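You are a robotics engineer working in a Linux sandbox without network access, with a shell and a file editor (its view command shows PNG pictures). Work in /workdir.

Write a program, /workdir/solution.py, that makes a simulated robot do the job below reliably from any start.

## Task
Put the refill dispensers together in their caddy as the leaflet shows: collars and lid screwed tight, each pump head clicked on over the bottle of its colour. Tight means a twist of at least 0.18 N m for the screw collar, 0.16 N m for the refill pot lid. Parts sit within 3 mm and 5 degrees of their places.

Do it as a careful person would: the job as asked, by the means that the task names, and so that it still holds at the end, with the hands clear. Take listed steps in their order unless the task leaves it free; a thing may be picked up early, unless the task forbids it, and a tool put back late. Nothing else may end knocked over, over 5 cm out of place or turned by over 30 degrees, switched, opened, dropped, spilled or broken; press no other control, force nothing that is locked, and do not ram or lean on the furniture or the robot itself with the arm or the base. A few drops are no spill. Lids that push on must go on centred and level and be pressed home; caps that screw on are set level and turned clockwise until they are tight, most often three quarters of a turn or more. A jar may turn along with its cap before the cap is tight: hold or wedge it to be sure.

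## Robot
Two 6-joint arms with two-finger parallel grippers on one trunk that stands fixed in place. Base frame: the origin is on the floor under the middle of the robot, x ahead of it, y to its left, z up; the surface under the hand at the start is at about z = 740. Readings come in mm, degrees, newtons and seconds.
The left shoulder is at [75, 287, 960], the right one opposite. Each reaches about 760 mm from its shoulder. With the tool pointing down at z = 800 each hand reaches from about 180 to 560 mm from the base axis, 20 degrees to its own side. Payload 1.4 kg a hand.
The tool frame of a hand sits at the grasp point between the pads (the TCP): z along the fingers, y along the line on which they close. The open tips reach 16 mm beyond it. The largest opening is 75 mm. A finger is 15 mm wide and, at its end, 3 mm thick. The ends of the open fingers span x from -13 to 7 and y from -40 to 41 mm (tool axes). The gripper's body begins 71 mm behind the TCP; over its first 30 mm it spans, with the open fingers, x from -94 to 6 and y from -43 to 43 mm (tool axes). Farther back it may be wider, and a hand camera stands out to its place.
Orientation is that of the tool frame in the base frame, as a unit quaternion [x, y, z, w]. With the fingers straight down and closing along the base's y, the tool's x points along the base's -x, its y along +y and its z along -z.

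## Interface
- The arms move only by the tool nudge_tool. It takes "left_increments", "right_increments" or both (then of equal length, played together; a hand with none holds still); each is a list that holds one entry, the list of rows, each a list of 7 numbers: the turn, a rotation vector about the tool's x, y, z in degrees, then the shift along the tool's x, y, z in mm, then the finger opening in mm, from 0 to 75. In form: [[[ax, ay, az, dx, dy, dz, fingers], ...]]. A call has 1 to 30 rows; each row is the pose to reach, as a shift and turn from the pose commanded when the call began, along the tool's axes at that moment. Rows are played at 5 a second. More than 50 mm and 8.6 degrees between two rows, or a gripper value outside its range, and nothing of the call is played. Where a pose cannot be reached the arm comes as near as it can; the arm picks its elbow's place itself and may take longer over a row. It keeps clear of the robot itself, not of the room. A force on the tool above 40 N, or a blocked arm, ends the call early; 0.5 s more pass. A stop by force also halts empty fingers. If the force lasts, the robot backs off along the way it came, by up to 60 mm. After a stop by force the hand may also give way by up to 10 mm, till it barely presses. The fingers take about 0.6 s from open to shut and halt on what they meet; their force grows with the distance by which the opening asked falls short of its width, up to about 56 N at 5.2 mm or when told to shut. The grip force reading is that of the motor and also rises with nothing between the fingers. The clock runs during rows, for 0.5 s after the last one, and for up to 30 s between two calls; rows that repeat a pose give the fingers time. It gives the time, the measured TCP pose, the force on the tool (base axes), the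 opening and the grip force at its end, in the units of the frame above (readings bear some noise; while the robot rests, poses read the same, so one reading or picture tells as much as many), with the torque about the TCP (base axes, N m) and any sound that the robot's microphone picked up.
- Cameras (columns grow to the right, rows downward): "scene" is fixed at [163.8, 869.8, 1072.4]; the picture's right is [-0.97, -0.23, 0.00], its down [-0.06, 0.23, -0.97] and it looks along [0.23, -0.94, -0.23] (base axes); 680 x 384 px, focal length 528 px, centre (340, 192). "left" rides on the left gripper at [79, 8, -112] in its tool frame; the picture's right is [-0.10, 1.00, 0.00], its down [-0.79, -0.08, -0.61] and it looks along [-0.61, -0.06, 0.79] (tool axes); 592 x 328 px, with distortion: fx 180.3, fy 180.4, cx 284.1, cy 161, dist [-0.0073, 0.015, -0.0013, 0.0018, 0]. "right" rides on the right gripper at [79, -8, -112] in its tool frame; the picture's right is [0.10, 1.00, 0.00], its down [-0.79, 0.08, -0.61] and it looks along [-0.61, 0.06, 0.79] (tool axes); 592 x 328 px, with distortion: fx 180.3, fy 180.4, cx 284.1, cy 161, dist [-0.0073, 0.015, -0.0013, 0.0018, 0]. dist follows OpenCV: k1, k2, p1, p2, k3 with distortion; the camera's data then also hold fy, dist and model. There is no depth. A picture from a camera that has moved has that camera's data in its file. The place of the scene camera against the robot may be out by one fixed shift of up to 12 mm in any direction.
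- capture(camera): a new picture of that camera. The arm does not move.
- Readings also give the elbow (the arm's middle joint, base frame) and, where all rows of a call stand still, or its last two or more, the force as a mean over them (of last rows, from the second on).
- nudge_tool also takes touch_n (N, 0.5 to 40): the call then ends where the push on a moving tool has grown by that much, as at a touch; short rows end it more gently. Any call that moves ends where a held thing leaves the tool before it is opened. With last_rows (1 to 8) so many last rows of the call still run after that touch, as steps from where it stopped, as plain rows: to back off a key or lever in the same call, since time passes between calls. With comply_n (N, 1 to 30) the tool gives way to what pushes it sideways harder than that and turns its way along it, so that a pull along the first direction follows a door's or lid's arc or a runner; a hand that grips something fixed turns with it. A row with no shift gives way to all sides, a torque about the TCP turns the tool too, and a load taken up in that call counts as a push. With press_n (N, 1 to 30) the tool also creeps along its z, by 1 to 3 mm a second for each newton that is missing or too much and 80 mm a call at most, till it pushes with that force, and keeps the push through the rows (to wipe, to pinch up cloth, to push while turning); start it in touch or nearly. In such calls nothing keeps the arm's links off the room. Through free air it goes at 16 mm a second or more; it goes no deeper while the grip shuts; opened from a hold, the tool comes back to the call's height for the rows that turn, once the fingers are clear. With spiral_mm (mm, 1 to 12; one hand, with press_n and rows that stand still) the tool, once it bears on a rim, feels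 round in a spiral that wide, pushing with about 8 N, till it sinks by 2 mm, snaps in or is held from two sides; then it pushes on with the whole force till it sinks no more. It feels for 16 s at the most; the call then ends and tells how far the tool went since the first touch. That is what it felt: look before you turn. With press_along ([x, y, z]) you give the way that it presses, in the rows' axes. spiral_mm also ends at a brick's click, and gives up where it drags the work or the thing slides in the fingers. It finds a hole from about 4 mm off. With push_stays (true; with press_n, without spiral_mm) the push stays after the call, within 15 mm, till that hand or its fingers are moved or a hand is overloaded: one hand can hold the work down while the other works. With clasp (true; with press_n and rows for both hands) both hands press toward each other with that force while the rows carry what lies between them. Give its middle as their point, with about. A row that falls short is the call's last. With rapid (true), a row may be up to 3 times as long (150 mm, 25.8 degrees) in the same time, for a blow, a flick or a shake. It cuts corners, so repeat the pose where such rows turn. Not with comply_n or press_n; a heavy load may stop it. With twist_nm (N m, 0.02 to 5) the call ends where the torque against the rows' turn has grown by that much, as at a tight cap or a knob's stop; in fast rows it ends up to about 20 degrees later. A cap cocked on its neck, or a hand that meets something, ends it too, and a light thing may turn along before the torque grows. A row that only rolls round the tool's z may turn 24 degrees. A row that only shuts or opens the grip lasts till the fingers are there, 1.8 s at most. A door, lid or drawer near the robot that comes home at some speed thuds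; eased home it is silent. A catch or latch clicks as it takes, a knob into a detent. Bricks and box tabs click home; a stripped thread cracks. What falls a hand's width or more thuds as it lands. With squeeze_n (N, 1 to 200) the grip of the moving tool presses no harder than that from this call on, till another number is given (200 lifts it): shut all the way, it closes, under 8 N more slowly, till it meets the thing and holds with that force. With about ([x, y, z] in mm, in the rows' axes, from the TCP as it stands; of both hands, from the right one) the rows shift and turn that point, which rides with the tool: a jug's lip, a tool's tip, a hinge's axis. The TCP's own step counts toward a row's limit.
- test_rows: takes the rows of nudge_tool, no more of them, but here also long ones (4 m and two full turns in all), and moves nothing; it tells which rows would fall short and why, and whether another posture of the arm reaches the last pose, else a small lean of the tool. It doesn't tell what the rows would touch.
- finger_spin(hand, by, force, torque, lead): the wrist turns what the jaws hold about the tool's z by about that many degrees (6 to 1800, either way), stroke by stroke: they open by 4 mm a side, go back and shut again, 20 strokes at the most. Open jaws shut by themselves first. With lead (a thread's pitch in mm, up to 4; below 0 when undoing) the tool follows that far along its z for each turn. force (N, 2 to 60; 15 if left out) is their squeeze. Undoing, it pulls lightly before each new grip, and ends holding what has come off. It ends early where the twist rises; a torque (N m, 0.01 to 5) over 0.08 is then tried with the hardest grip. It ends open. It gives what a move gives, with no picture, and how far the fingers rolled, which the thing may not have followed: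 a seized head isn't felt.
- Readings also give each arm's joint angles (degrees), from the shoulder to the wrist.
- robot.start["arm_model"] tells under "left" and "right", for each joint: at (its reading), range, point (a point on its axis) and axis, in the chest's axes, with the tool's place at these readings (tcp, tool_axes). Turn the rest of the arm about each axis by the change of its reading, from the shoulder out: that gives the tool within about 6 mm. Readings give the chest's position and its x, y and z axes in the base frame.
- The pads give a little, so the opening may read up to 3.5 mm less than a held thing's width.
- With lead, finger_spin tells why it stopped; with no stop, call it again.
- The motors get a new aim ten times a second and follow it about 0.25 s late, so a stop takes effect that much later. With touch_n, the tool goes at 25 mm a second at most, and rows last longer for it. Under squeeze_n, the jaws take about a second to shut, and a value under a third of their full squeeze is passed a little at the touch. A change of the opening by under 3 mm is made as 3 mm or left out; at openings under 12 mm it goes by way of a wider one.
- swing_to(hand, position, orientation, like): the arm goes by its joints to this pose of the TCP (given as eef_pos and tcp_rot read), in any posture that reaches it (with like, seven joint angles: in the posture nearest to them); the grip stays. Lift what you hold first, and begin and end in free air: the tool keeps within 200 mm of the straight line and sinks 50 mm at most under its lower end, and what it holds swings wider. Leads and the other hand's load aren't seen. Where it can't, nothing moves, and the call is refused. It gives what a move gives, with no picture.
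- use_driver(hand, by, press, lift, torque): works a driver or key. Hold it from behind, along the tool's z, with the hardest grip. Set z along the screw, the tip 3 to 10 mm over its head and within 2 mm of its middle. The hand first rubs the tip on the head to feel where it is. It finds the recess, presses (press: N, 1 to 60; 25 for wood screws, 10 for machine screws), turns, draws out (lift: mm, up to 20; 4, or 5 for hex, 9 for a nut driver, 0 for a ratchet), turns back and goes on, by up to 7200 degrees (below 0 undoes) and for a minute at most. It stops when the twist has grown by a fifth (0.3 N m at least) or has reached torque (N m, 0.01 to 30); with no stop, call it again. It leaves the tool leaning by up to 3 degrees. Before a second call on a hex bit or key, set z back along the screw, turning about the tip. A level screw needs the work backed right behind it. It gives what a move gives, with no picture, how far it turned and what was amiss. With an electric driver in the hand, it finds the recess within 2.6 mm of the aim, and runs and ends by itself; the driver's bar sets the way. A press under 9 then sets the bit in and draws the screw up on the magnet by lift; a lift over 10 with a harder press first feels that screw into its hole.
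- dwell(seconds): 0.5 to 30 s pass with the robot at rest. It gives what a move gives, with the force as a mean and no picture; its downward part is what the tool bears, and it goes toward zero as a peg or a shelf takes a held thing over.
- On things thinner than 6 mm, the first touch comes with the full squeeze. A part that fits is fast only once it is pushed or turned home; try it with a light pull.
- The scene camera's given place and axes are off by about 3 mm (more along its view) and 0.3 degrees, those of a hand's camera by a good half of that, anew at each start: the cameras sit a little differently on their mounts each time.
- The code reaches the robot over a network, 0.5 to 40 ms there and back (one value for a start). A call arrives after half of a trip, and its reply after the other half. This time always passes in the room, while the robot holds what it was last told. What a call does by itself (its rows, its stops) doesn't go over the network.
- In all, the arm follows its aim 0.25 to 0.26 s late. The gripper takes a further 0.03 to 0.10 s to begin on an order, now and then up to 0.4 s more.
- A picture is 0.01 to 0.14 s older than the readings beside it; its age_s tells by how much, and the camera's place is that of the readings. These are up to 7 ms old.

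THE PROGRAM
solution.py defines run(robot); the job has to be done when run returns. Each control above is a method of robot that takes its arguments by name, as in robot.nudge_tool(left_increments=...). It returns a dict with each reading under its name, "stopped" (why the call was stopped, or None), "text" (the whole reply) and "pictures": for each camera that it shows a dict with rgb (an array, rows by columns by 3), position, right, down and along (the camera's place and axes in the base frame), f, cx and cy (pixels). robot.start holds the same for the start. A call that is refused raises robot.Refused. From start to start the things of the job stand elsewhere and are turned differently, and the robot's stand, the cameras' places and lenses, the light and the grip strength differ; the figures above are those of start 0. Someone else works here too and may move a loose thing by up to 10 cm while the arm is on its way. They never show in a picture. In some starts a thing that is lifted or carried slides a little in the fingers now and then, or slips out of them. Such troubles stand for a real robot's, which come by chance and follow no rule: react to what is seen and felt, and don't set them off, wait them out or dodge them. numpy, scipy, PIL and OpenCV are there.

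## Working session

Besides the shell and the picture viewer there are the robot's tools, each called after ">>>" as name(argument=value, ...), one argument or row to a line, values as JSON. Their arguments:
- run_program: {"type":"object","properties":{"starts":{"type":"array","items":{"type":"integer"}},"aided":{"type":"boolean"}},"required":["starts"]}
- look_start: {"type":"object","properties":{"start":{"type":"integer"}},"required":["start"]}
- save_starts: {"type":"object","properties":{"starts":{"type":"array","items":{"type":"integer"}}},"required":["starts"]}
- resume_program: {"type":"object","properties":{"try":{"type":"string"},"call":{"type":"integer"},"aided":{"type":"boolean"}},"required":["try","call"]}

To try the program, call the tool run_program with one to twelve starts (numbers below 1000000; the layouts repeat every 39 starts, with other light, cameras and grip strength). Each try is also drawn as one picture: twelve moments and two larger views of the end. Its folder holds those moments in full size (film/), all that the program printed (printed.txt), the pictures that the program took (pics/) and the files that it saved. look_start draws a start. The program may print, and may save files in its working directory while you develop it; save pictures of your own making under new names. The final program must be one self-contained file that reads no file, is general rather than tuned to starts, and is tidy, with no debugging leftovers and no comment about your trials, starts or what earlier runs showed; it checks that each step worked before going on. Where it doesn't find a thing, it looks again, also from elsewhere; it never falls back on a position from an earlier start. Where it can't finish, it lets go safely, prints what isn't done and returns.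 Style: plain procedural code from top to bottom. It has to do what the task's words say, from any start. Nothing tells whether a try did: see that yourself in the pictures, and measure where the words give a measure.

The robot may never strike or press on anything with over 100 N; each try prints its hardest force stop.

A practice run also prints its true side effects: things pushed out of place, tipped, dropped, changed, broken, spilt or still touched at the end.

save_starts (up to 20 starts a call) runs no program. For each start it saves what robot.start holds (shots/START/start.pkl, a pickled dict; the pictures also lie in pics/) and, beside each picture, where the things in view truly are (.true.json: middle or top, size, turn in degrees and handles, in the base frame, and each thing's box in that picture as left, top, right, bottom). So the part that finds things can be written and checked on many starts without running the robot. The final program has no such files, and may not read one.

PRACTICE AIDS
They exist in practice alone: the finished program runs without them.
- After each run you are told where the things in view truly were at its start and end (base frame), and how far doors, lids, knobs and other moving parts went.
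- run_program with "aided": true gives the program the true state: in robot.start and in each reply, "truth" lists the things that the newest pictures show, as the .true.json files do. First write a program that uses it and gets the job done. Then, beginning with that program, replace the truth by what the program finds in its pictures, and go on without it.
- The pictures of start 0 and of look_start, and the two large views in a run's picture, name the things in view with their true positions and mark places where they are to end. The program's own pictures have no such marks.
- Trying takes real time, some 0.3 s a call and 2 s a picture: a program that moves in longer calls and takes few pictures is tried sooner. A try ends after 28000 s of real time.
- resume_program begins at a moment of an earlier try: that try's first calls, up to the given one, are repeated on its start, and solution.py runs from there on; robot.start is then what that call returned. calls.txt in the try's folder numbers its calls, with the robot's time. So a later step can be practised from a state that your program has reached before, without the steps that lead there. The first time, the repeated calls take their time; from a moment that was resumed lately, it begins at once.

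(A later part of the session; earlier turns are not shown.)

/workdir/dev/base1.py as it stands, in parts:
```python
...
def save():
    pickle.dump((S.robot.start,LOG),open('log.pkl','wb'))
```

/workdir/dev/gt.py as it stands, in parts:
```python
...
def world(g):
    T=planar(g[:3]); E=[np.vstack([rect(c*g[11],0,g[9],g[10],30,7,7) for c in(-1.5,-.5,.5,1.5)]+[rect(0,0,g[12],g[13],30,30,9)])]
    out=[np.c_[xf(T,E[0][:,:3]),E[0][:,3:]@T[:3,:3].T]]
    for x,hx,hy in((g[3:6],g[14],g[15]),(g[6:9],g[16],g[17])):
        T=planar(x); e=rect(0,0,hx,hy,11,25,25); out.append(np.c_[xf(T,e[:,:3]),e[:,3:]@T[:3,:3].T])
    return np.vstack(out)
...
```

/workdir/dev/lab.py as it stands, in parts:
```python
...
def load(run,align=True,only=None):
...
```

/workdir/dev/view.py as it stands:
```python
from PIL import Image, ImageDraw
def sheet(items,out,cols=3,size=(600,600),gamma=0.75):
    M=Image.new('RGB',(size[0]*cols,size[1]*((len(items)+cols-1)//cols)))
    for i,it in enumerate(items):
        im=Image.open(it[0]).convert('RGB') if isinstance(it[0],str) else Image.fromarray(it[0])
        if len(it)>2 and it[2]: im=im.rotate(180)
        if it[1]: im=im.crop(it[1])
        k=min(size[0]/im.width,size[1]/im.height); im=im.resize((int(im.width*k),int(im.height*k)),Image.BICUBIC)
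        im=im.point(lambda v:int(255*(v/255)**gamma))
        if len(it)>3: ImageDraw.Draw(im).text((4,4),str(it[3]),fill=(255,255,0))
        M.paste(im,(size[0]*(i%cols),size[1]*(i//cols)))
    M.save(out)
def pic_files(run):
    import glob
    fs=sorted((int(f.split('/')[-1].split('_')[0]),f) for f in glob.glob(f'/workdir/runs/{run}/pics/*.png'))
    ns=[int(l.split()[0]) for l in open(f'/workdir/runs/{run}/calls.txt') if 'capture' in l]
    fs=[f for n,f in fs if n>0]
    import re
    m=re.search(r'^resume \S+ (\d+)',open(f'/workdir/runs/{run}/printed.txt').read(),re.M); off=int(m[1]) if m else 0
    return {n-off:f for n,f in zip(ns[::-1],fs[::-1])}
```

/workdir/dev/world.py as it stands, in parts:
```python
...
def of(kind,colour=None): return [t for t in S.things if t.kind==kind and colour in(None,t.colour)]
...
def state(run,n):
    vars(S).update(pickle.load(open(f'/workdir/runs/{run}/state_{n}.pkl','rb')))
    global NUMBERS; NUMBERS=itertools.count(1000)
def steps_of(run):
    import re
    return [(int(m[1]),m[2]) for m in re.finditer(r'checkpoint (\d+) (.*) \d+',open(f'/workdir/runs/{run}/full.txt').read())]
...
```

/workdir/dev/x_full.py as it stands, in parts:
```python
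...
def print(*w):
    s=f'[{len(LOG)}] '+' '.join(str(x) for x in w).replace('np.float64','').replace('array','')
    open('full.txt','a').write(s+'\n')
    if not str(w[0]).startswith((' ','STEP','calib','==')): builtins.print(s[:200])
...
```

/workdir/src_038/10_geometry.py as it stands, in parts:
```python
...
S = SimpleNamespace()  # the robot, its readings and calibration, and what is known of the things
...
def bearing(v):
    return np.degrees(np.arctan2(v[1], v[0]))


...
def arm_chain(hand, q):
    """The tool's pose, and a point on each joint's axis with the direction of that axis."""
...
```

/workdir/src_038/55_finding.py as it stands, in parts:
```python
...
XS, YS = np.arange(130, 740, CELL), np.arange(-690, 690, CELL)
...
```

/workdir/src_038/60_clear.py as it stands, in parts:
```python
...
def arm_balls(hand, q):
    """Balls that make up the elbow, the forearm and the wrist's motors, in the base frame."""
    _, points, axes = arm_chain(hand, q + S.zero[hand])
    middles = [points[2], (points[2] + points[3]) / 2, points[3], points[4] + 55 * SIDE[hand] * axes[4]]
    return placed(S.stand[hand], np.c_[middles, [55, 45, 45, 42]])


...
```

```bash
cd /workdir; cat dev/dbg.py dev/x_full.py dev/x_res.py dev/world.py dev/lab.py dev/build.py; cat tmp/why.py tmp/ed.py; ls runs | tail -15
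```

```text
import pickle, time
LOG=[]; TRUTH={}
class Spy:
    def __init__(s,robot): s.r=robot; s.start=robot.start; s.Refused=robot.Refused; s.note(robot.start)
    def note(s,r):
        for t in r.get('truth',[]) or []:
            k=t['name']
            if k in('pump insert','screw collar','pump head'):
                TRUTH[k]=[u for u in TRUTH.get(k,[]) if np.linalg.norm(np.subtract(u['centre'],t['centre']))>15]+[t]
            else: TRUTH[k]=[t]
    def __getattr__(s,name):
        def f(**k):
            r=getattr(s.r,name)(**k); s.note(r)
            LOG.append(dict(call=name,args=k,**{a:({c:{u:v for u,v in p.items() if u!='rgb'} for c,p in b.items()} if a=='pictures' else b) for a,b in r.items()},things=[(t.number,t.kind,t.colour,None if t.T is None else t.T.copy(),t.held,t.seat) for t in S.things if t.kind in RESTS] if name=='capture' else None,q={h:S.q[h]+S.slack[h] for h in S.q},opening=dict(S.opening),n=len(LOG)+1)); return r
        return f
def dump(**k):
    pickle.dump(dict(start={k:v for k,v in S.robot.start.items() if k!='pictures'},log=LOG,errors=getattr(S,'errors',None),truth=TRUTH,**k),open('log.pkl','wb'))
def truth_pose(t):
    return pose([t['centre'][0],t['centre'][1],t['foot_top_z'][0]],rot_z(t['yaw']))
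np.set_printoptions(precision=2, suppress=True, linewidth=200)
def checkpoint(tag=''):
    n=len(LOG)+getattr(S,'calls0',0); d={k:v for k,v in vars(S).items() if k not in('robot','reading')}; d['calls0']=n
    pickle.dump(d,open(f'state_{n}.pkl','wb')); print('== checkpoint',n,tag,round(time.process_time()))
def restore(robot,run,n):
    begin(Spy(robot)); vars(S).update(pickle.load(open(f'/workdir/runs/{run}/state_{n}.pkl','rb')))
    global NUMBERS; NUMBERS=itertools.count(1000)
import builtins, traceback
_lines=[]
def print(*w):
    s=f'[{len(LOG)}] '+' '.join(str(x) for x in w).replace('np.float64','').replace('array','')
    open('full.txt','a').write(s+'\n')
    if not str(w[0]).startswith((' ','STEP','calib','==')): builtins.print(s[:200])
def note(*w):
    if w[0]=='STEP': checkpoint(w[1])
    print(*w)
    if w[0] in('  refit','  load','  shut','  seat') and LOG[-1].get('truth'):
        pass
_run=run
def run(robot):
    try: _run(Spy(robot))
    except Exception: print('CRASH',traceback.format_exc()[-900:]); builtins.print(traceback.format_exc()[-700:])
    finally: dump(things=S.things)
# resume at a STEP: dev/resume.txt lines "run n nsteps"
_achieve,_next_of=achieve,next_of
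def run(robot):
    import re
    global achieve,next_of,begin
    opts=[]
    for line in open('/workdir/dev/resume.txt'):
        r,n,k=line.split(); n=int(n); st=pickle.load(open(f'/workdir/runs/{r}/state_{n}.pkl','rb'))
        d=sum(np.abs(np.delete(robot.start[h+'_joint angles'],2)-st['q'][h]).sum() for h in SIDE); opts.append((d,r,n,int(k)))
    d,r,n,k=min(opts)
    txt=open(f'/workdir/runs/{r}/full.txt').read(); name=re.findall(rf'checkpoint {n} (.*) \d+',txt)[-1]
    builtins.print('resume',r,n,name,round(d,1))
    restore(robot,r,n); st=dict(on=False,k=k)
    begin=lambda robot:None
    def achieve(what,*a):
        st['on']|=what==name
        if not st['on'] or st['k']<=0: return True
        st['k']-=1; return _achieve(what,*a)
    def next_of(*a):
        try: return _next_of(*a)
        except ValueError: return None
    try: _run(None)
    except Exception: print('CRASH',traceback.format_exc()[-900:]); builtins.print(traceback.format_exc()[-700:])
    finally: dump(things=S.things)
KINDS={'bottle caddy':('caddy',None),'cleanser dispenser':('bottle','green'),'toner dispenser':('bottle','blue'),'lotion dispenser':('bottle','pink'),'refill pot':('pot','gold'),'refill pot lid':('lid','gold'),'screw collar':('collar','gold'),'pump head':('head',None),'pump insert':('insert','white'),'pump board':('board',None),'bottle board':('tray',None)}
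def against(th,truth):
    ts=[t for n,L in truth.items() for t in L if n in KINDS and KINDS[n][0]==th.kind and KINDS[n][1] in (None,th.colour)]
    if not ts or th.T is None: return None
    c=apply(th.T,extent(th.kind)[0]); t=min(ts,key=lambda t:np.linalg.norm((c-t['centre'])[:2]))
    per={'bottle':90,'pot':90,'head':360,'caddy':360,'board':360,'tray':360}.get(th.kind,1e-3)
    return np.r_[c-t['centre'],wrap(bearing(th.T[:,0])-t['yaw'],per),tilt_of(th.T)-t['tilt']]
def of(kind,colour=None): return [t for t in S.things if t.kind==kind and colour in(None,t.colour)]
def alignment(D):
    """true frame -> my frame, from the things as they were just before being gripped"""
    caps=[l for l in D['log'] if l['call']=='capture']; P=[];Q=[]
    for c,d in zip(caps,caps[1:]):
        for t,u in zip(c['things'],d['things']):
            if t[4] is None and u[4] is not None and t[3] is not None or (t[1]=='caddy' and t[4] is None and c['n']%5==0 and c['n']>100):
                ce=apply(t[3],extent(t[1])[0]); tr=[x['centre'] for x in c['truth'] if KINDS.get(x['name'],(0,))[0]==t[1] and np.linalg.norm(x['centre']-ce)<28]
                if tr: P.append(tr[0]); Q.append(ce)
    P=np.array(P);Q=np.array(Q); w=np.ones(len(P))
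    for _ in range(6):
        p=(P*w[:,None]).sum(0)/w.sum(); q=(Q*w[:,None]).sum(0)/w.sum(); a=P-p;b=Q-q
        yaw=np.degrees(np.arctan2((w*(a[:,0]*b[:,1]-a[:,1]*b[:,0])).sum(),(w*(a[:,:2]*b[:,:2]).sum(1)).sum()))
        A=pose((q-rot_z(yaw)@p)*[1,1,0],rot_z(yaw)); r=np.linalg.norm((apply(A,P)-Q)[:,:2],axis=1); w=1/(1+(r/1.5)**2)
    return A,np.median(r)
def state(run,n):
    vars(S).update(pickle.load(open(f'/workdir/runs/{run}/state_{n}.pkl','rb')))
    global NUMBERS; NUMBERS=itertools.count(1000)
def steps_of(run):
    import re
    return [(int(m[1]),m[2]) for m in re.finditer(r'checkpoint (\d+) (.*) \d+',open(f'/workdir/runs/{run}/full.txt').read())]
def as_at(v):
    """things as known at view v"""
    for num,kind,col,T,held,seat in v.things:
        t=[t for t in S.things if t.number==num][0]; t.T,t.held,t.seat=T,held,seat
import glob, pickle, sys, time, os, json
for f in sorted(glob.glob('/workdir/src/*.py')): exec(compile(open(f).read(),f,'exec'))
sys.path.insert(0,'/workdir/dev')
from view import *
np.set_printoptions(precision=2, suppress=True, linewidth=200)
def T_of(p,q): return pose(p,Rotation.from_quat(q).as_matrix())
def camT(p):
    R=np.array([p['right'],p['down'],p['along']]).T; U,_,V=np.linalg.svd(R); return pose(p['position'],U@V)
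def overlay(view,items,k=3,crop=None,others=()):
    im=cv2.resize(view.lens['rgb'],None,fx=k,fy=k,interpolation=cv2.INTER_CUBIC)
    cs,_=cv2.findContours(cv2.resize(view.free,None,fx=k,fy=k,interpolation=cv2.INTER_NEAREST),cv2.RETR_LIST,cv2.CHAIN_APPROX_NONE); cv2.drawContours(im,cs,-1,(0,0,255),1)
    allp=[]
    for th,T in items:
        P,uv,n=visible_edges(view,th,T,[o for o in others if o is not th])
        if not len(P): continue
        d,s=nearest_edges(view.image,uv,n,2); allp.append(uv)
        for a,e,q in zip(uv,d,s): cv2.circle(im,tuple(np.round((a+.5)*k-.5).astype(int)),1 if k<5 else 2,(0,255,0) if abs(e)<.6 and q>10 else (255,0,0),-1)
    if crop and allp:
        uv=np.vstack(allp); lo=np.maximum(uv.min(0)-crop,0)*k; hi=(uv.max(0)+crop)*k; im=im[int(lo[1]):int(hi[1]),int(lo[0]):int(hi[0])]
    return np.ascontiguousarray(im[::-1,::-1])
def truths(st,L):
    TR={}
    for l in [st]+L:
        for t in l.get('truth',[]): TR[t['name'],tuple(t['centre'])]=t
    return list(TR.values())
def load(run,align=True,only=None):
    D=pickle.load(open(f'/workdir/runs/{run}/log.pkl','rb'))
    S.zero={};S.stand={};S.flange={}; set_errors(D['errors']); V=[]; files=pic_files(run); w=dict(left=75,right=75)
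    for l in D['log']:
        if l['call']=='capture':
            h=l['args']['camera']
            if h=='scene': continue
            if only and l['n'] not in only: continue
            if 'rgb' not in l['pictures'][h]: l['pictures'][h]['rgb']=np.array(Image.open(files[l['n']]).convert('RGB'))
            v=make_view(h,l['pictures'][h],l['q'][h],w[h]); v.n=l['n']; v.truth=l.get('truth'); v.things=l.get('things'); V.append(v)
        elif 'left_width' in l: w={h:l[h+'_width'] for h in SIDE}
    if align and D['truth']:
        t=D['truth']['bottle caddy'][0]; T=pose([*t['centre'][:2],740],rot_z(t['yaw']))
        fs=[s for s in (sight_caddy(v,[T]) for v in V[:22:3]) if s and np.linalg.norm(s.T[:3,3]-T[:3,3])<25]
        d=np.median([difference(s.T,T) for s in fs],0); d[2:5]=0; A=T@inverse(moved(T,d)); D['align']=A
        for h in SIDE: S.stand[h]=A@S.stand[h]
        for v in V: v.camera=camera_pose(v)
    return D,V
def mosaic(V,z=740,step=1.5):
    xs,ys=np.arange(100,800,step),np.arange(-650,650,step); acc=0;W=0
    for v in V:
        im,ok=top_view(v,z,xs,ys); g=np.stack(np.broadcast_arrays(xs[:,None],ys[None,:],float(z)),-1)-v.camera[:3,3]
        w=ok*(abs(g[...,2])/np.linalg.norm(g,axis=2))**12; acc=acc+im*w[...,None]; W=W+w
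    im=(acc/(W[...,None]+1e-12)).astype(np.uint8)[::-1,::-1].copy()
    for x in range(100,800,100): cv2.line(im,(0,int((xs[-1]-x)/step)),(len(ys),int((xs[-1]-x)/step)),(0,255,255),1)
    for y in range(-600,650,100): cv2.line(im,(int((ys[-1]-y)/step),0),(int((ys[-1]-y)/step),len(xs)),(0,255,255) if y else (255,0,0),1)
    return im
def load2(run,n):
    ns={}; exec(open('/workdir/dev/cal.py').read().split('def use_cal')[0],ns)
    D=pickle.load(open(f'/workdir/runs/{run}/log.pkl','rb'))
    S.zero={};S.stand={};S.flange={}; set_errors(np.array(ns['CAL'][n][0])); V={}; w={h:D['start'][h+'_width'] for h in SIDE}
    for h in SIDE: S.stand[h]=np.array(ns['CAL'][n][1])@S.stand[h]
    for l in D['log']:
        if l['call']=='capture':
            h=l['args']['camera']
            if h=='scene': continue
            v=make_view(h,l['pictures'][h],l['q'][h],w[h]); v.n=l['n']; v.truth=l.get('truth'); v.w=w[h]; V[v.n]=v
        elif 'left_width' in l: w={h:l[h+'_width'] for h in SIDE}
    return D,V
def rectify(v,O,ex,ey,us,vs,k=6,grid=10):
    u=np.arange(us[0],us[1],1/k); w=np.arange(vs[1],vs[0],-1/k)
    P=np.array(O,float)+u[None,:,None]*np.array(ex)+w[:,None,None]*np.array(ey)
    im=sample(v.lens['rgb'],project(v.lens,v.camera,P),cv2.INTER_CUBIC).copy()
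    for a in range(-300,300,grid):
        for b in range(-300,300,grid):
            if us[0]<a<us[1] and vs[0]<b<vs[1]: cv2.circle(im,(int((a-us[0])*k),int((vs[1]-b)*k)),2 if a and b else 3,(255,0,0),-1)
    return im
def facing(v,p,us,vs,k=6,grid=10):
    d=unit((np.array(p,float)-v.camera[:3,3])*[1,1,0]); return rectify(v,p,np.cross(d,UP),UP,us,vs,k,grid)
def zoom(v,p,half=40,k=5):
    u=project(v.lens,v.camera,np.array([p],float))[0]; im=cv2.getRectSubPix(v.lens['rgb'],(2*half,2*half),tuple(map(float,np.round(u)+.5)))
    return cv2.resize(im[::-1,::-1],None,fx=k,fy=k,interpolation=cv2.INTER_CUBIC)
def scatter(xs,ys,lim,title,size=300):
    im=np.full((size,size,3),255,np.uint8); f=lambda v,l:int(size/2+v/l*size/2)
    for g in np.arange(-5,5,.5): cv2.line(im,(f(g,lim[0]),0),(f(g,lim[0]),size),(220,)*3 if g else (0,0,0)); cv2.line(im,(0,f(g,lim[1])),(size,f(g,lim[1])),(220,)*3 if g else (0,0,0))
    for (x,y),c in zip(zip(xs,ys),[(255,0,0),(0,0,255),(0,160,0),(0,0,0)]):
        for a,b in zip(x,y): cv2.circle(im,(f(a,lim[0]),f(-b,lim[1])),2,c,-1)
    cv2.putText(im,title,(4,14),0,.45,(0,0,0)); return im
def load3(run):
    import re
    D,V=load(run,False); w=open(f'/workdir/runs/{run}/printed.txt').read().strip().split('\n')[-1]
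    a=[float(x) for x in re.findall(r'-?\d+\.?\d*',w)]; t=D['truth']['bottle caddy'][0]
    T=pose(a[:3],rot_z(t['yaw']+wrap(a[3]-t['yaw'],180))); D['caddy']=pose([*t['centre'][:2],740],rot_z(t['yaw'])); A=D['caddy']@inverse(T)
    for h in SIDE: S.stand[h]=A@S.stand[h]
    for v in V: v.camera=camera_pose(v)
    return D,V
S.wood={}
def classes(v):
    im=np.zeros(v.image.shape,np.uint8)
    for k,c in dict(green=(0,200,0),blue=(0,90,255),pink=(255,0,200),gold=(255,200,0),grey=(70,70,70),white=(255,255,255)).items(): im[colours(v)[k]]=c
    return im
"""build.py [extra files...] : solution.py = src/*.py + extras"""
import glob,sys
out=''.join(open(f).read().rstrip('\n')+'\n\n\n' for f in sorted(glob.glob('/workdir/src/*.py'))+sys.argv[1:]).rstrip('\n')+'\n'
compile(out,'solution.py','exec'); open('/workdir/solution.py','w').write(out); print(len(out.split('\n')),'lines')
exec(open('/workdir/dev/lab.py').read()); exec(open('/workdir/dev/world.py').read())
def note(*w): pass
def why(th,hand,rolls=(0,)):
    for grip in grips(th.kind,rolls):
        P=th.T@grip_pose(th.kind,*grip)
        if P[2,2]>-0.55 or abs(P[2,1])>0.1+abs(grip[2])/57: continue
        q=joints_at(hand,P); r=joint_room(q)
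        if r<-6: continue
        op=grip_width(th.kind,grip[0])+17; rise=RISE[th.kind][0]
        balls=placed(P,gripper_balls(round(op))); column=np.vstack([balls+[0,0,z,0] for z in np.linspace(0,rise,5)])
        gaps=sorted((int(gap_to(o,column)),o.kind) for o in things_of("shelf","leaflet","wall","cloth","rack",*RESTS) if o is not th)[:2]
        ga=sorted((int(gap_to(o,arm_balls(hand,q))),o.kind) for o in things_of("shelf","leaflet","wall","cloth","rack",*RESTS) if o is not th)[:1]
        print(*grip,"sink",round(sinking(P,op-17,op),1),'room',round(r,1),round(joint_room(joints_at(hand,raised(P,rise))),1),q.round(),gaps,ga)
if __name__=='__main__' and len(sys.argv)>1:
    state(sys.argv[1],int(sys.argv[2])); th=of(sys.argv[3],sys.argv[5] if len(sys.argv)>5 else None)[0]; print(th.T[:3,3],bearing(th.T[:,0]),of('leaflet')[0].T[:3,3]); why(th,sys.argv[4])
import re
def sub(f,a,b,n=1):
    p='/workdir/src/'+f; s=open(p).read()
    assert s.count(a)>=1,(f,a[:60]); assert n!=1 or s.count(a)==1,(f,'many',a[:60]); open(p,'w').write(s.replace(a,b))
def fn(f,name,new):
    p='/workdir/src/'+f; s=open(p).read()
    m=re.search(r'^(@functools.*\n)?def '+name+r'\(.*?(?=\n\n\n|\Z)',s,re.S|re.M) if False else re.search(r'^def '+name+r'\(.*?(?=\n\n\n|\n*\Z)',s,re.S|re.M)
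    assert m,(f,name); s=s[:m.start()]+new.strip('\n')+s[m.end():]; open(p,'w').write(re.sub(r'\n{4,}','\n\n\n',s))
037_start72
037_start93
037_start94
038_start106
038_start147
038_start19
038_start21
038_start22
038_start24
038_start25
038_start27
038_start29
038_start31
038_start50
038_start57
```

```bash
cd /workdir; grep -n "STEP\|: " runs/038_start50/full.txt | cut -c1-170 | tail -50; tail -60 runs/038_start50/full.txt | cut -c1-200 | head -30
```

```text
2:[0] STEP looking round
16:[58] STEP the caddy to a handy place
26:[74] the caddy to a handy place: something is in the way
40:[101] STEP the gold pot into its pocket
65:[129] STEP the green bottle into its pocket
92:[162] STEP the blue bottle into its pocket
117:[193] STEP the pink bottle into its pocket
142:[223] STEP an insert into the green bottle
168:[256] STEP an insert into the blue bottle
194:[290] STEP an insert into the pink bottle
219:[321] STEP a collar on the green bottle
259:[384] STEP a collar on the blue bottle
263:[389] a collar on the blue bottle: it is not where it was
310:[464] STEP a collar on the pink bottle
354:[532] STEP the green head on its bottle
386:[567] STEP the blue head on its bottle
414:[597] STEP the pink head on its bottle
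421:[611] the pink head on its bottle: the hand does not get down to it
460:[671] STEP the lid on the pot
487:[700] the lid on the pot: the caddy is not where it was
496:[708] the lid on the pot: the caddy is not where it was
505:[716] the lid on the pot: the caddy is not where it was
514:[724] the lid on the pot: the caddy is not where it was
523:[732] the lid on the pot: the caddy is not where it was
532:[740] the lid on the pot: the caddy is not where it was
541:[748] the lid on the pot: the caddy is not where it was
550:[756] the lid on the pot: the caddy is not where it was
552:[758] STEP the hands clear
553:[759] Not done: the lid on the pot
[708]   refit caddy 69 0.49 -0.001 [ 0.77 -0.42 -0.07  0.    0.01 -0.08]
[708]   refit pot 32 0.45 -0.001 [ 0.07  0.77  0.03 -0.01  0.    0.17]
[708] the lid on the pot: the caddy is not where it was
[712]   refit caddy 241 0.82 0.001 [-0.07 -0.13  0.11 -0.02  0.    0.06]
[713]   refit caddy 241 0.81 0.001 [ 0.01  0.03  0.12 -0.02  0.01  0.05]
[713]   refit pot 5 0.73 -0.002 [-0.01  0.34 -0.01 -0.   -0.   -0.07]
[713]   refit lid 32 0.93 -0.017 [ 0.08 -0.31  0.49 -0.23 -0.11 -0.  ]
[713]   seat True [ 0.08 -0.31  0.49 -0.23 -0.11 -0.  ]
[713]   strokes left 0 -68 -15
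[716]   refit caddy 69 0.49 -0.001 [ 0.24 -1.11 -0.08  0.    0.01 -0.41]
[716]   refit pot 30 0.35 -0.004 [ 0.18  0.81  0.02 -0.    0.   -0.04]
[716] the lid on the pot: the caddy is not where it was
[720]   refit caddy 243 0.77 0.002 [-0.15  0.12  0.16 -0.01  0.02 -0.03]
[721]   refit caddy 243 0.83 0.001 [ 0.2  -0.26  0.07 -0.    0.01 -0.15]
[721]   refit pot 7 0.95 -0.001 [-0.18  0.13 -0.01  0.   -0.    0.01]
[721]   refit lid 33 0.91 -0.019 [ 0.08 -0.3   0.33 -0.1  -0.21 -0.  ]
[721]   seat True [ 0.08 -0.3   0.33 -0.1  -0.21 -0.  ]
[721]   strokes left 0 -68 -15
[724]   refit caddy 70 0.53 -0.001 [ 0.32 -0.49 -0.13 -0.02 -0.01 -0.42]
[724]   refit pot 30 0.25 0.002 [ 0.13  0.42  0.02 -0.    0.    0.14]
[724] the lid on the pot: the caddy is not where it was
[728]   refit caddy 243 0.82 0.001 [-0.44 -0.    0.11 -0.04  0.01  0.04]
[729]   refit caddy 243 0.79 0.001 [-0.01 -0.03  0.09 -0.03  0.01  0.1 ]
[729]   refit pot 7 0.71 -0.0 [-0.07 -0.01 -0.    0.   -0.    0.04]
[729]   refit lid 32 0.94 -0.022 [ 0.09 -0.44  0.69 -0.13 -0.04 -0.  ]
[729]   seat True [ 0.09 -0.44  0.69 -0.13 -0.04 -0.  ]
[729]   strokes left 0 -68 -15
[732]   refit caddy 70 0.46 -0.001 [ 0.41 -0.79 -0.14 -0.02 -0.01 -0.52]
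[732]   refit pot 30 0.33 -0.005 [-0.18  0.86  0.02 -0.01 -0.    0.23]
[732] the lid on the pot: the caddy is not where it was
```

```bash
cd /workdir; export OMP_NUM_THREADS=1 OPENBLAS_NUM_THREADS=1; cat tmp/f.py tmp/o.py dev/calls.py | head -70; sed -n 16,40p runs/038_start50/full.txt | cut -c1-220; python3 dev/calls.py 038_start50 66 80 | cut -c1-220
```

```text
"""f.py run a b: the log lines of these calls"""
import sys,re
for l in open(f'/workdir/runs/{sys.argv[1]}/full.txt'):
    m=re.match(r'\[(\d+)\]',l)
    if m and int(sys.argv[2])<=int(m[1])<=int(sys.argv[3]): print(re.sub(r'\s+',' ',l)[:int(sys.argv[4]) if len(sys.argv)>4 else 170])
"""o.py run n,n,.. [kind]: whole pictures with the known things' edges"""
exec(open('/workdir/dev/lab.py').read())
it=[]
for a in sys.argv[1:]:
    run,ns=a.split(':'); D=pickle.load(open(f'/workdir/runs/{run}/log.pkl','rb')); caps=[l['n'] for l in D['log'] if l['call']=='capture']
    ns=[min(caps,key=lambda c:abs(c-int(n))) for n in ns.split(',')]; D,V=load(run,False,ns)
    for v in V:
        S.things=[SimpleNamespace(number=t[0],kind=t[1],colour=t[2],T=t[3] if t[4] is None else tool_at(v.hand,v.q)@t[4],held=t[4],seat=t[5]) for t in v.things if t[3] is not None]
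        it.append((overlay(v,[(t,t.T) for t in S.things],2,None,S.things)[:,130:-200],None,False,f'{run[-2:]} {v.n}'))
sheet(it,'/workdir/tmp/a.png',2 if len(it)<5 else 3,(854,656) if len(it)<5 else (640,492),.8)
"""calls.py run first last [-q] [-c names]: readings of the calls"""
import sys,pickle,numpy as np
np.set_printoptions(precision=1,suppress=True,linewidth=200)
D=pickle.load(open(f'/workdir/runs/{sys.argv[1]}/log.pkl','rb'))
for l in D['log'][int(sys.argv[2])-1:int(sys.argv[3])]:
    if l['call']=='capture':
        if '-c' in sys.argv: print(l['n'],'capture',[(t['name'][-8:],t['centre'],t['yaw'],t['tilt']) for t in l.get('truth') or [] if any(k in t['name'] for k in sys.argv[sys.argv.index('-c')+1].split(','))])
        continue
    if l['call']=='nudge_tool': h=[k for k in l['args'] if 'incr' in k][0].split('_')[0]; r=np.array(l['args'][h+'_increments'][0])
    else: h=l['args'].get('hand','right'); r=[l['call']]
    print(l['n'],h[0],len(r),r[-1],'|',np.array(l[h+'_eef_pos']),np.array(l[h+'_wrist_force']),l[h+'_width'],np.delete(l[h+'_joint angles'],2).round() if '-q' in sys.argv else '',[x[:230] for x in l['text'].split('\n') if not x.startswith(('time','left_','right_','chest')) and 'allow a turn' not in x] or '')
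[58] STEP the caddy to a handy place
[60]   refit caddy 156 0.95 -0.0 [ 0.02 -0.43 -0.03 -0.02  0.01 -0.11]
[62]   refit caddy 168 0.92 0.001 [-0.58  0.88  0.12 -0.02 -0.03  0.15]
[62]   lettering 1 6.1992807
[64]   refit caddy 158 0.94 -0.0 [ 0.06 -0.81 -0.03 -0.    0.02 -0.07]
[64]  plan caddy None [387.55  45.77 755.06] 0 -155 10 8 [((5.3), 'right', (270, (7.5), 0), (270, (7.5), 0), ([315.,  60., 740.]), 0)]
[68]   refit caddy 155 0.9 -0.002 [-0.11  0.23 -0.22  0.07 -0.14  0.16]
[68]   refit caddy 155 0.9 -0.001 [-0.05  0.06 -0.12  0.04 -0.08 -0.04]
[70]   refit caddy 148 0.92 -0.001 [-0.18 -0.49 -0.16  0.01 -0.01 -0.05]
[70]   refit caddy 303 0.91 0.001 [-0.05  0.45 -0.31  0.02  0.02  0.01]
[74] the caddy to a handy place: something is in the way
[78]   refit caddy 140 0.98 0.002 [ 0.91  0.71  0.22  0.    0.01 -0.09]
[80]   refit caddy 138 0.97 0.002 [-0.07 -0.21  0.17 -0.    0.02 -0.09]
[80]  plan caddy None [387.97  46.47 754.64] 0 -155 10 8 [((10.3), 'right', (270, (7.5), 0), (270, (7.5), 0), ([315.,  60., 740.]), 0)]
[82]   refit caddy 156 0.9 0.0 [-0.65 -0.64  0.05  0.01 -0.02  0.09]
[82]   refit caddy 156 0.9 0.0 [ 0.01 -0.02  0.03  0.01 -0.01 -0.01]
[84]   refit caddy 147 0.94 -0.0 [-0.31  0.19 -0.06  0.   -0.03  0.11]
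[84]   refit caddy 302 0.92 -0.001 [ 0.17 -0.15  0.12 -0.   -0.01 -0.06]
[91]   refit caddy 135 0.91 -0.0 [-1.63 -0.11  0.03  0.01  0.02  0.02]
[91]   shut 20.7 [-1.5   1.6   2.18 -0.19 -0.25 -0.03]
[93]   load caddy 135 0.91 -0.0 [-0.    0.03 -0.01  0.04  0.03  0.01] 20.7
[95]   load caddy 135 0.95 0.0 [0.01 0.02 0.03 0.04 0.02 0.07] 20.7
[101]   refit caddy 147 0.99 0.0 [ 0.28 -2.97  0.02  0.05  0.02 -0.06]
[101] == checkpoint 101 the gold pot into its pocket 39
[101] STEP the gold pot into its pocket
66 r 30 [ -10.6   -5.6 -125.     9.9  401.8  129.1   38. ] | [391.8  47.4 837.7] [-0.3 -0.6  1.7] 38.1  
67 r 3 [-0.  -0.   0.   2.8  0.4 19.8 38. ] | [391.8  48.4 818.3] [0.6 0.4 1.1] 38.1  
69 r 7 [-0.2 -0.  -0.5  2.9  2.8 36.7 38. ] | [388.1  49.5 779.1] [-1.  -2.6  1.3] 38.1  
71 r 6 [ 0.  -0.   0.5  3.9 -0.3 12.  38. ] | [389.3  48.7 772.7] [-1.2 -2.8  3.5] 37.8  
72 r 3 [ 0.   0.1  0.   0.2 -0.1 -0.1 38. ] | [389.4  48.8 772.8] [-0.7 -1.6  2.2] 38.1  
73 r 3 [ 0.  -0.   0.   0.4  0.   2.6 38. ] | [389.7  49.  772.2] [1.6 1.7 2.6] 38.1  
74 r 3 [-0.4 -0.1 -0.   0.1  1.2  2.1 38. ] | [389.   49.1 770.5] [-7.2 -8.4  4.7] 38.1  
75 r 3 [  0.7   0.1  -0.2  -1.8  -1.8 -10.   38. ] | [389.3  48.4 771. ] [ 0.5 -0.8  0.4] 38.1  
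76 r 9 [ -0.    0.2   0.1  -6.3  -1.3 -50.   38. ] | [389.5  46.7 815.3] [ 0.4  0.2 -0.2] 38.1  
77 r 18 [ 11.4  -4.2  68.   -4.9  26.5 -63.8  75. ] | [363.4  32.9 880. ] [ 1.7  1.6 -1.5] 75.0  
79 r 3 [ 0.  -0.   0.  -1.2 -0.1  0.1 75. ] | [365.   34.5 883.2] [-1.  -0.8 -0.5] 75.0  
```

```bash
cd /workdir; export OMP_NUM_THREADS=1 OPENBLAS_NUM_THREADS=1; grep -n "^\[\(8[0-9]\|9[0-9]\|1[01][0-9]\)\]" runs/038_start57/full.txt | cut -c1-260; python3 dev/calls.py 038_start57 92 104 | cut -c1-220
```

```text
30:[83]   refit caddy 157 0.97 0.001 [-2.72  5.42  0.05 -0.    0.01 -0.4 ]
31:[83] == checkpoint 83 the gold pot into its pocket 40
32:[83] STEP the gold pot into its pocket
33:[85]   find pot gold [(0.85, 0.88, [591.0, 160.0], 0), (0.74, 0.88, [591.0, 159.0], 0), (0.64, 0.88, [592.0, 160.0], 0), (0.63, 0.88, [591.0, 159.0], 0), (0.57, 0.88, [592.0, 159.0], 0)]
34:[85]  plan pot gold [591.12 159.55 768.  ] 0 55 8 6 [((10.6), 'left', (180, (-22.5), 0), (90, (-22.5), 0), ([405., 420., 740.]), 0)]
35:[87]   refit pot 103 0.86 -0.001 [ 0.51  0.06 -0.   -0.   -0.   -1.5 ]
36:[87]   refit pot 103 0.86 -0.001 [ 0.01 -0.   -0.   -0.   -0.   -0.2 ]
37:[89]   refit pot 101 0.87 -0.001 [ 0.35  0.38 -0.   -0.02  0.01  1.92]
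38:[89]   refit pot 204 0.84 -0.002 [-0.11 -0.16 -0.06 -0.02  0.    0.11]
39:[92]   refit pot 57 0.93 -0.002 [ 0.31  0.35 -0.02 -0.01  0.01 -0.49]
40:[92]   shut 39.2 [-0.39  0.07  0.72 -0.13 -0.06  0.22]
41:[94]   load pot 57 0.93 -0.002 [-0.04 -0.03  0.   -0.04  0.02 -0.04] 39.2
42:[98]   aim here [ 0.09 -0.44  0.01 -0.01 -0.   -0.07] 39.2
43:[98] the gold pot into its pocket: the arm has been stopped
44:[102]   load pot 58 0.91 -0.001 [ 0.08  0.13 -0.02 -0.08 -0.08 -0.05] 39.2
45:[108]   refit caddy 158 0.99 0.001 [-0.12 -0.26  0.06 -0.01  0.02  0.02]
46:[110]   find pot gold [(0.88, 0.81, [393.0, 435.0], 0), (0.87, 0.81, [393.0, 435.0], 0), (0.88, 0.79, [393.0, 435.0], 0), (0.75, 0.79, [393.0, 435.0], 0), (0.69, 0.79, [394.0, 435.0], 0)]
47:[110]  plan pot gold [392.87 434.9  768.  ] 0 55 29 6 [((4.1), 'left', (0, (0.0), 0), (270, (0.0), 0), ([359.55,  62.34, 748.07]), 0)]
48:[112]   refit pot 132 0.88 -0.002 [ 0.16 -0.07 -0.   -0.05  0.01  0.55]
49:[112]   refit pot 132 0.89 -0.002 [ 0.04 -0.06 -0.   -0.05  0.   -0.32]
50:[114]   refit pot 131 0.85 -0.003 [-0.27 -0.65 -0.01 -0.08  0.01 -0.54]
51:[114]   refit pot 263 0.86 -0.002 [ 0.26  0.23 -0.27 -0.09 -0.04 -0.42]
52:[117]   refit pot 88 0.96 -0.005 [-0.02  0.11 -0.05 -0.04  0.05  2.12]
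53:[117]   shut 39.2 [-0.38  0.08  0.19 -0.   -0.1  -1.68]
54:[119]   load pot 88 0.97 -0.005 [-0.09 -0.13 -0.02 -0.17  0.14 -0.2 ] 39.2
93 l 5 [  0.   -0.    0.    9.6   0.4 -23.1   0. ] | [588.2 159.9 798.5] [-13.2   6.1   0.4] 39.2  
95 l 30 [  19.3  -10.3  -84.9  119.4 -175.4  -59.5    0. ] | [490.7 328.6 899.3] [-2.   0.7 -0.4] 39.2  
96 l 30 [  31.3   13.  -124.9  124.2   27.9   26.     0. ] | [417.2 407.2 904.6] [ 4.3 -6.9  5. ] 39.2  ['the left forearm leant on something, up to 23 N']
97 l 8 [ -0.   -0.   -0.  -33.   -0.9  79.8   0. ] | [417.1 405.2 899.9] [-0.6 -1.3 -0.1] 39.2  ['the left forearm leant on something, up to 24 N', 'stops so far: 1', 'stopped in row 2 (left hand): the arm was blocked (f
98 l 1 swing_to | [417.2 404.7 899.9] [ 0.4  0.1 -0.1] 39.2  ['stops so far: 1']
99 l 2 [ 0.1 -0.4  0.2 -0.3 -0.4 -1.1  0. ] | [417.5 405.  899.6] [ 0.9  0.9 -0.6] 39.2  ['stops so far: 1']
100 l 8 [  0.    0.3  -0.1  15.2  -1.  -41.    0. ] | [417.1 404.  939.8] [-0.3  0.  -1.3] 39.2  ['the left forearm leant on something, up to 4 N', 'stops so far: 1']
101 l 30 [-45.2   1.8 112.1 -73.7  29.7 122.2   0. ] | [393.  434.4 804.8] [0.5 0.4 0.4] 39.2  ['stops so far: 1']
103 l 11 [-0.5  0.4  0.3 -8.9 -0.1 19.9  0. ] | [393.4 434.2 782. ] [-8.2 -1.2  1.5] 39.2  ['stops so far: 1']
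104 l 4 [ 0.3 -1.1 -0.6 -3.1  0.6  2.1  0. ] | [394.2 434.9 780.9] [-1.8  0.4  0.2] 39.2  ['stops so far: 1']
```

```bash
cd /workdir; export OMP_NUM_THREADS=1 OPENBLAS_NUM_THREADS=1; python3 - <<'E'
import pickle,numpy as np
np.set_printoptions(precision=1,suppress=True,linewidth=200)
D=pickle.load(open('runs/038_start57/log.pkl','rb'))
for l in D['log'][94:101]:
    if l['call']!='capture': print(l['n'],l['left_joint angles'],l['left_elbow'],l['left_eef_pos'],[x for x in l['text'].split('\n') if 'lean' in x or 'stopped' in x])
exec(open('/workdir/dev/lab.py').read()); exec(open('/workdir/dev/world.py').read())
state('038_start57',83)
for t in S.things: print(t.kind,t.colour,None if t.T is None else (t.T[:3,3].round(),round(bearing(t.T[:,0]))))
q=np.delete(D['log'][96]['left_joint angles'],2); print(arm_chain('left',q)[1]); print(arm_balls('left',q))
E
grep -l "leant" runs/03[0-9]_*/calls.txt runs/03[0-9]_*/printed.txt 2>/dev/null; ls runs/038_start57 | head -30; ls runs/038_start57/film
```

```text
95 [1.8, 51.6, 0.0, 50.0, 81.6, 96.1, -34.7] [287.2, 292.9, 1124.0] [490.7, 328.6, 899.3] []
96 [-29.9, 37.0, 0.0, 78.7, 74.3, 72.4, 56.3] [215.1, 389.1, 1170.9] [417.2, 407.2, 904.6] ['the left forearm leant on something, up to 23 N']
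97 [-29.5, 36.8, 0.0, 79.9, 72.9, 72.7, 56.3] [215.1, 388.0, 1171.0] [417.1, 405.2, 899.9] ['the left forearm leant on something, up to 24 N', 'stopped in row 2 (left hand): the arm was blocked (forearm on something outside); the commanded pose is now the measured one']
98 [-29.5, 36.8, 0.0, 79.9, 72.9, 72.7, 56.3] [215.1, 388.0, 1171.0] [417.2, 404.7, 899.9] []
99 [-29.5, 36.8, 0.0, 80.0, 72.7, 72.7, 56.3] [215.1, 388.0, 1171.0] [417.5, 405.0, 899.6] []
100 [-29.4, 35.5, 0.0, 73.0, 81.5, 72.7, 56.3] [211.1, 385.0, 1175.1] [417.1, 404.0, 939.8] ['the left forearm leant on something, up to 4 N']
101 [-10.2, 49.7, 0.0, 81.8, 64.2, 106.0, -40.5] [278.0, 339.1, 1131.0] [393.0, 434.4, 804.8] []
caddy None (array([327., -25., 740.]), 70)
shelf None (array([0., 0., 0.]), 0)
tray None (array([456., 238., 740.]), -92)
board None (array([ 463., -285.,  740.]), -90)
rack None (array([ 528., -285.,  748.]), -90)
leaflet None (array([739., 324., 740.]), -90)
cloth None (array([ 535., -588.,  740.]), 0)
cloth None (array([ 547., -621.,  740.]), 0)
cloth None (array([ 559., -561.,  740.]), 0)
cloth None (array([ 562., -525.,  740.]), 0)
cloth None (array([ 580., -633.,  740.]), 0)
cloth None (array([ 598., -519.,  740.]), 0)
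cloth None (array([ 616., -636.,  740.]), 0)
cloth None (array([ 631., -501.,  740.]), 0)
cloth None (array([ 652., -642.,  740.]), 0)
cloth None (array([ 664., -513.,  740.]), 0)
cloth None (array([ 688., -645.,  740.]), 0)
cloth None (array([ 700., -516.,  740.]), 0)
cloth None (array([ 724., -645.,  740.]), 0)
cloth None (array([ 736., -522.,  740.]), 0)
wall None (array([400., 692., 740.]), 0)
wall None (array([ 400., -679.,  740.]), 180)
insert white (array([ 527., -215.,  758.]), -90)
insert white (array([ 528., -285.,  758.]), -90)
insert white (array([ 528., -355.,  758.]), -90)
bottle green (array([473., 210., 748.]), 40)
bottle blue (array([525., 295., 748.]), 126)
bottle pink (array([593., 286., 740.]), 52)
pot gold (array([592., 160., 740.]), 57)
lid gold (array([389., 252., 748.]), 10)
collar gold (array([ 475., -192.,  748.]), 42)
collar gold (array([ 445., -347.,  748.]), 34)
collar gold (array([ 617., -312.,  740.]), -8)
head green (array([ 402., -304.,  748.]), -104)
head blue (array([ 383., -350.,  748.]), -103)
head pink (array([ 512., -434.,  740.]), 144)
[[  60.    300.    960.  ]
 [  77.41  309.85  960.  ]
 [ 215.05  387.72 1171.39]
 [ 429.01  508.78 1114.91]
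 [ 418.27  502.7  1041.95]
 [ 418.27  502.7  1041.95]]
[[ 215.96  390.47 1171.33   55.  ]
 [ 323.11  450.37 1142.39   45.  ]
 [ 430.26  510.27 1113.46   45.  ]
 [ 466.25  529.35 1030.74   42.  ]]
calls.txt
film
film.png
full.txt
log.pkl
pics
printed.txt
solution.py
state_0.pkl
state_136.pkl
state_166.pkl
state_194.pkl
state_227.pkl
state_270.pkl
state_313.pkl
state_350.pkl
state_426.pkl
state_491.pkl
state_58.pkl
state_586.pkl
state_615.pkl
state_651.pkl
state_682.pkl
state_756.pkl
state_83.pkl
00_0s.png
01_34s.png
02_86s.png
03_159s.png
04_228s.png
05_322s.png
06_512s.png
07_701s.png
08_916s.png
09_1076s.png
10_1270s.png
11_1472s.png
```

```bash
cd /workdir; export OMP_NUM_THREADS=1 OPENBLAS_NUM_THREADS=1; cat > tmp/ln.py <<'E'
"""ln.py runs: leaning, stops and sounds"""
import pickle,sys,glob,re
for r in sys.argv[1:]:
  for f in sorted(glob.glob(f'/workdir/runs/{r}*/log.pkl')):
    D=pickle.load(open(f,'rb')); out=[]
    for i,l in enumerate(D['log']):
        for x in l.get('text','').split('\n'):
            if re.search('lean|thud|crack|blocked|knock|heard(?!: snap)|force on',x): out.append((i+1,x[:70]))
    if out: print(f.split('/')[-2],out[:6])
E
python3 tmp/ln.py 03
```

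```text
036_start54 [(42, 'the right forearm leant on something, up to 19 N'), (42, 'stopped in row 23 (right hand): the arm was blocked; the commanded pos'), (45, 'the right forearm leant on something, up to 5 N')]
038_start57 [(96, 'the left forearm leant on something, up to 23 N'), (97, 'the left forearm leant on something, up to 24 N'), (97, 'stopped in row 2 (left hand): the arm was blocked (forearm on somethin'), (100, 'the left forearm leant on something, up to 4 N')]
```

```bash
cd /workdir; export OMP_NUM_THREADS=1 OPENBLAS_NUM_THREADS=1; sed -n 94,102p runs/038_start57/calls.txt | cut -c1-150; rm -f tmp/a.png; python3 - <<'E'
exec(open('/workdir/dev/lab.py').read())
D,V=load('038_start57',False,list(range(1,60)))
L=[v for v in V if v.hand=='left']
print([v.n for v in L])
ims=[Image.open('runs/038_start57/film/03_159s.png').convert('RGB').resize((680,440))]
im=[cv2.resize(v.lens['rgb'][::-1,::-1],None,fx=1.15,fy=1.15) for v in L[:3]]
W=Image.new('RGB',(1400,830)); W.paste(ims[0],(0,0))
for k,(x,y) in enumerate([(690,0),(0,445),(690,445)]): W.paste(Image.fromarray(im[k]),(x,y))
W.save('tmp/a.png')
E
```

```text
94 198.5 s capture
95 205.5 s nudge_tool
96 212.0 s nudge_tool
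97 212.9 s nudge_tool
98 213.6 s swing_to
99 214.5 s nudge_tool
100 216.6 s nudge_tool
101 223.2 s nudge_tool
102 223.2 s capture
[4, 6, 8, 10, 12, 14, 16, 34, 36, 38, 40, 42, 44]
```

View /workdir/tmp/a.png

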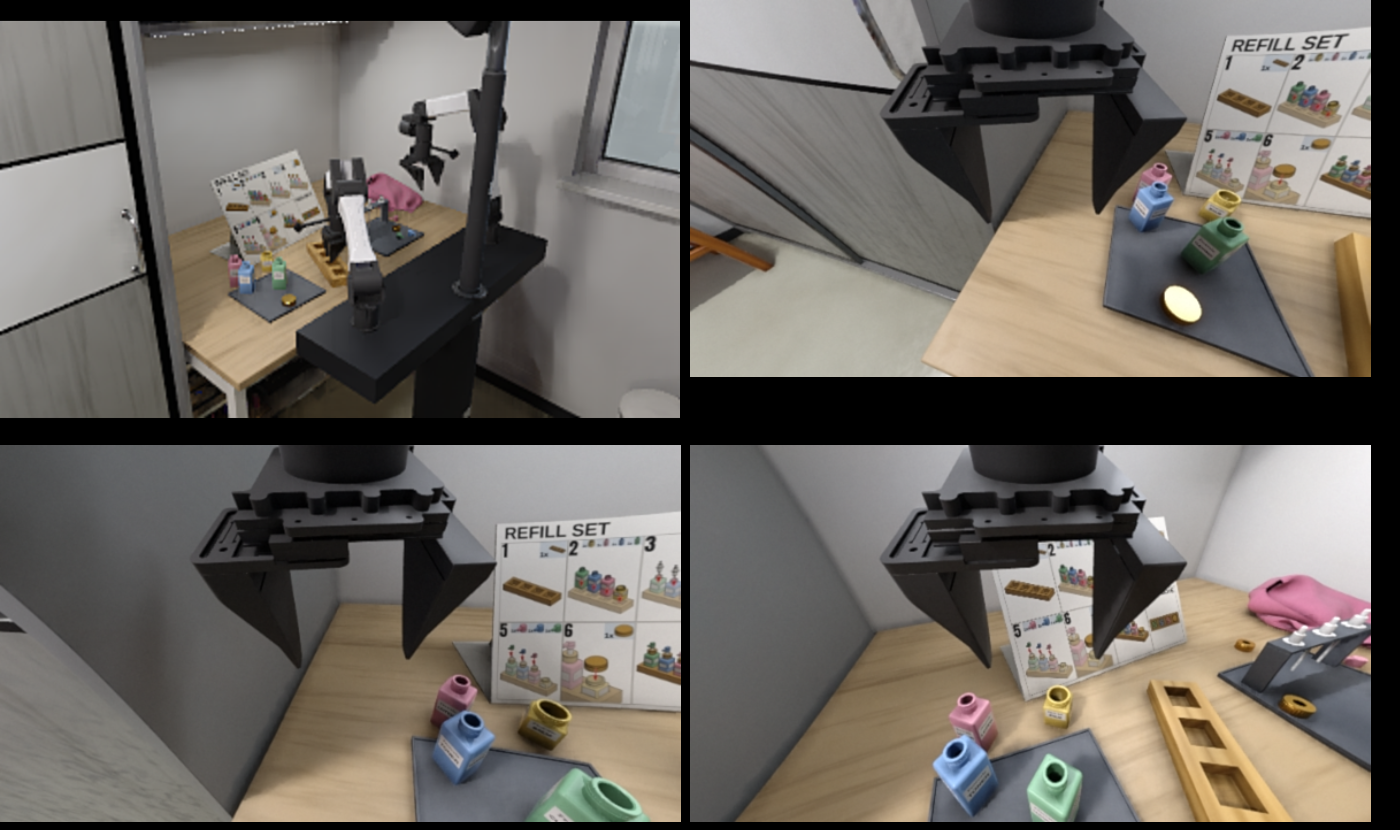

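```bash
cd /workdir; export OMP_NUM_THREADS=1 OPENBLAS_NUM_THREADS=1; python3 - <<'E'
exec(open('/workdir/dev/lab.py').read()); exec(open('/workdir/dev/world.py').read())
import os
for r in sorted(glob.glob('runs/03[3-8]_*')):
    r=r[5:]
    try: st=steps_of(r)
    except Exception: continue
    st=[s for s in st if 'caddy to' in s[1]]
    if not st: continue
    state(r,st[0][0]); w=of('wall'); b=of('board')[0].T; t=of('tray')[0].T; lf=of('leaflet')[0].T
    print(r,'walls',[round(x.T[1,3]) for x in w],'tray',t[:2,3].round(),round(bearing(t[:,0])),'board',b[:2,3].round(),round(bearing(b[:,0])),'L-board',round(w[0].T[1,3]-b[1,3]),'R-board',round(w[1].T[1,3]-b[1,3]),'L-leaf',round(w[0].T[1,3]-lf[1,3]),'front',XS[S.table.any(1)].min())
E
```

```text
037_start104 walls [655, -577] tray [500. 348.] -97 board [ 486. -196.] -89 L-board 851 R-board -381 L-leaf 511 front 253.0
037_start108 walls [541, -692] tray [474. 237.] -92 board [ 455. -321.] -92 L-board 862 R-board -371 L-leaf 565 front 241.0
037_start11 walls [655, -577] tray [402. 356.] -89 board [ 410. -201.] -89 L-board 856 R-board -376 L-leaf 586 front 181.0
037_start12 walls [664, -574] tray [364. 359.] -89 board [ 378. -198.] -89 L-board 862 R-board -376 L-leaf 658 front 157.0
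037_start13 walls [547, -692] tray [427. 244.] -90 board [ 422. -314.] -90 L-board 861 R-board -378 L-leaf 586 front 199.0
037_start18 walls [550, -679] tray [456. 237.] -92 board [ 462. -287.] -89 L-board 837 R-board -392 L-leaf 571 front 235.0
037_start45 walls [547, -682] tray [475. 244.] -91 board [ 466. -302.] -90 L-board 849 R-board -380 L-leaf 625 front 244.0
037_start62 walls [658, -574] tray [463. 373.] -89 board [ 473. -198.] -89 L-board 856 R-board -376 L-leaf 535 front 241.0
037_start67 walls [619, -616] tray [458. 316.] -88 board [ 476. -240.] -88 L-board 859 R-board -376 L-leaf 565 front 241.0
037_start72 walls [592, -634] tray [467. 292.] -92 board [ 451. -274.] -89 L-board 866 R-board -360 L-leaf 595 front 241.0
037_start93 walls [595, -646] tray [415. 298.] -91 board [ 408. -260.] -91 L-board 855 R-board -386 L-leaf 595 front 187.0
037_start94 walls [649, -580] tray [431. 350.] -91 board [ 427. -206.] -90 L-board 855 R-board -374 L-leaf 628 front 205.0
038_start106 walls [622, -616] tray [457. 317.] -88 board [ 476. -242.] -88 L-board 864 R-board -374 L-leaf 568 front 232.0
038_start147 walls [541, -692] tray [474. 238.] -92 board [ 456. -320.] -92 L-board 861 R-board -372 L-leaf 850 front 238.0
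038_start19 walls [646, -586] tray [466. 348.] -90 board [ 456. -215.] -88 L-board 861 R-board -371 L-leaf 601 front 238.0
038_start21 walls [646, -583] tray [360. 352.] -90 board [ 345. -215.] -86 L-board 861 R-board -368 L-leaf 610 front 139.0
038_start22 walls [562, -670] tray [409. 262.] -88 board [ 426. -297.] -88 L-board 859 R-board -373 L-leaf 646 front 190.0
038_start24 walls [511, -692] tray [405. 208.] -89 board [ 418. -348.] -89 L-board 859 R-board -344 L-leaf 562 front 184.0
038_start25 walls [661, -692] tray [463. 364.] -89 board [ 477. -194.] -88 L-board 855 R-board -498 L-leaf 658 front 244.0
038_start27 walls [556, -673] tray [492. 257.] -90 board [ 483. -303.] -89 L-board 859 R-board -370 L-leaf 556 front 253.0
038_start29 walls [692, -667] tray [360. 263.] -88 board [ 381. -295.] -88 L-board 987 R-board -372 L-leaf 731 front 151.0
038_start31 walls [692, -541] tray [435. 399.] -91 board [ 429. -158.] -91 L-board 850 R-board -383 L-leaf 563 front 205.0
038_start50 walls [655, -577] tray [403. 356.] -89 board [ 411. -201.] -89 L-board 856 R-board -376 L-leaf 580 front 184.0
038_start57 walls [692, -679] tray [456. 238.] -92 board [ 463. -285.] -90 L-board 977 R-board -394 L-leaf 368 front 145.0
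```

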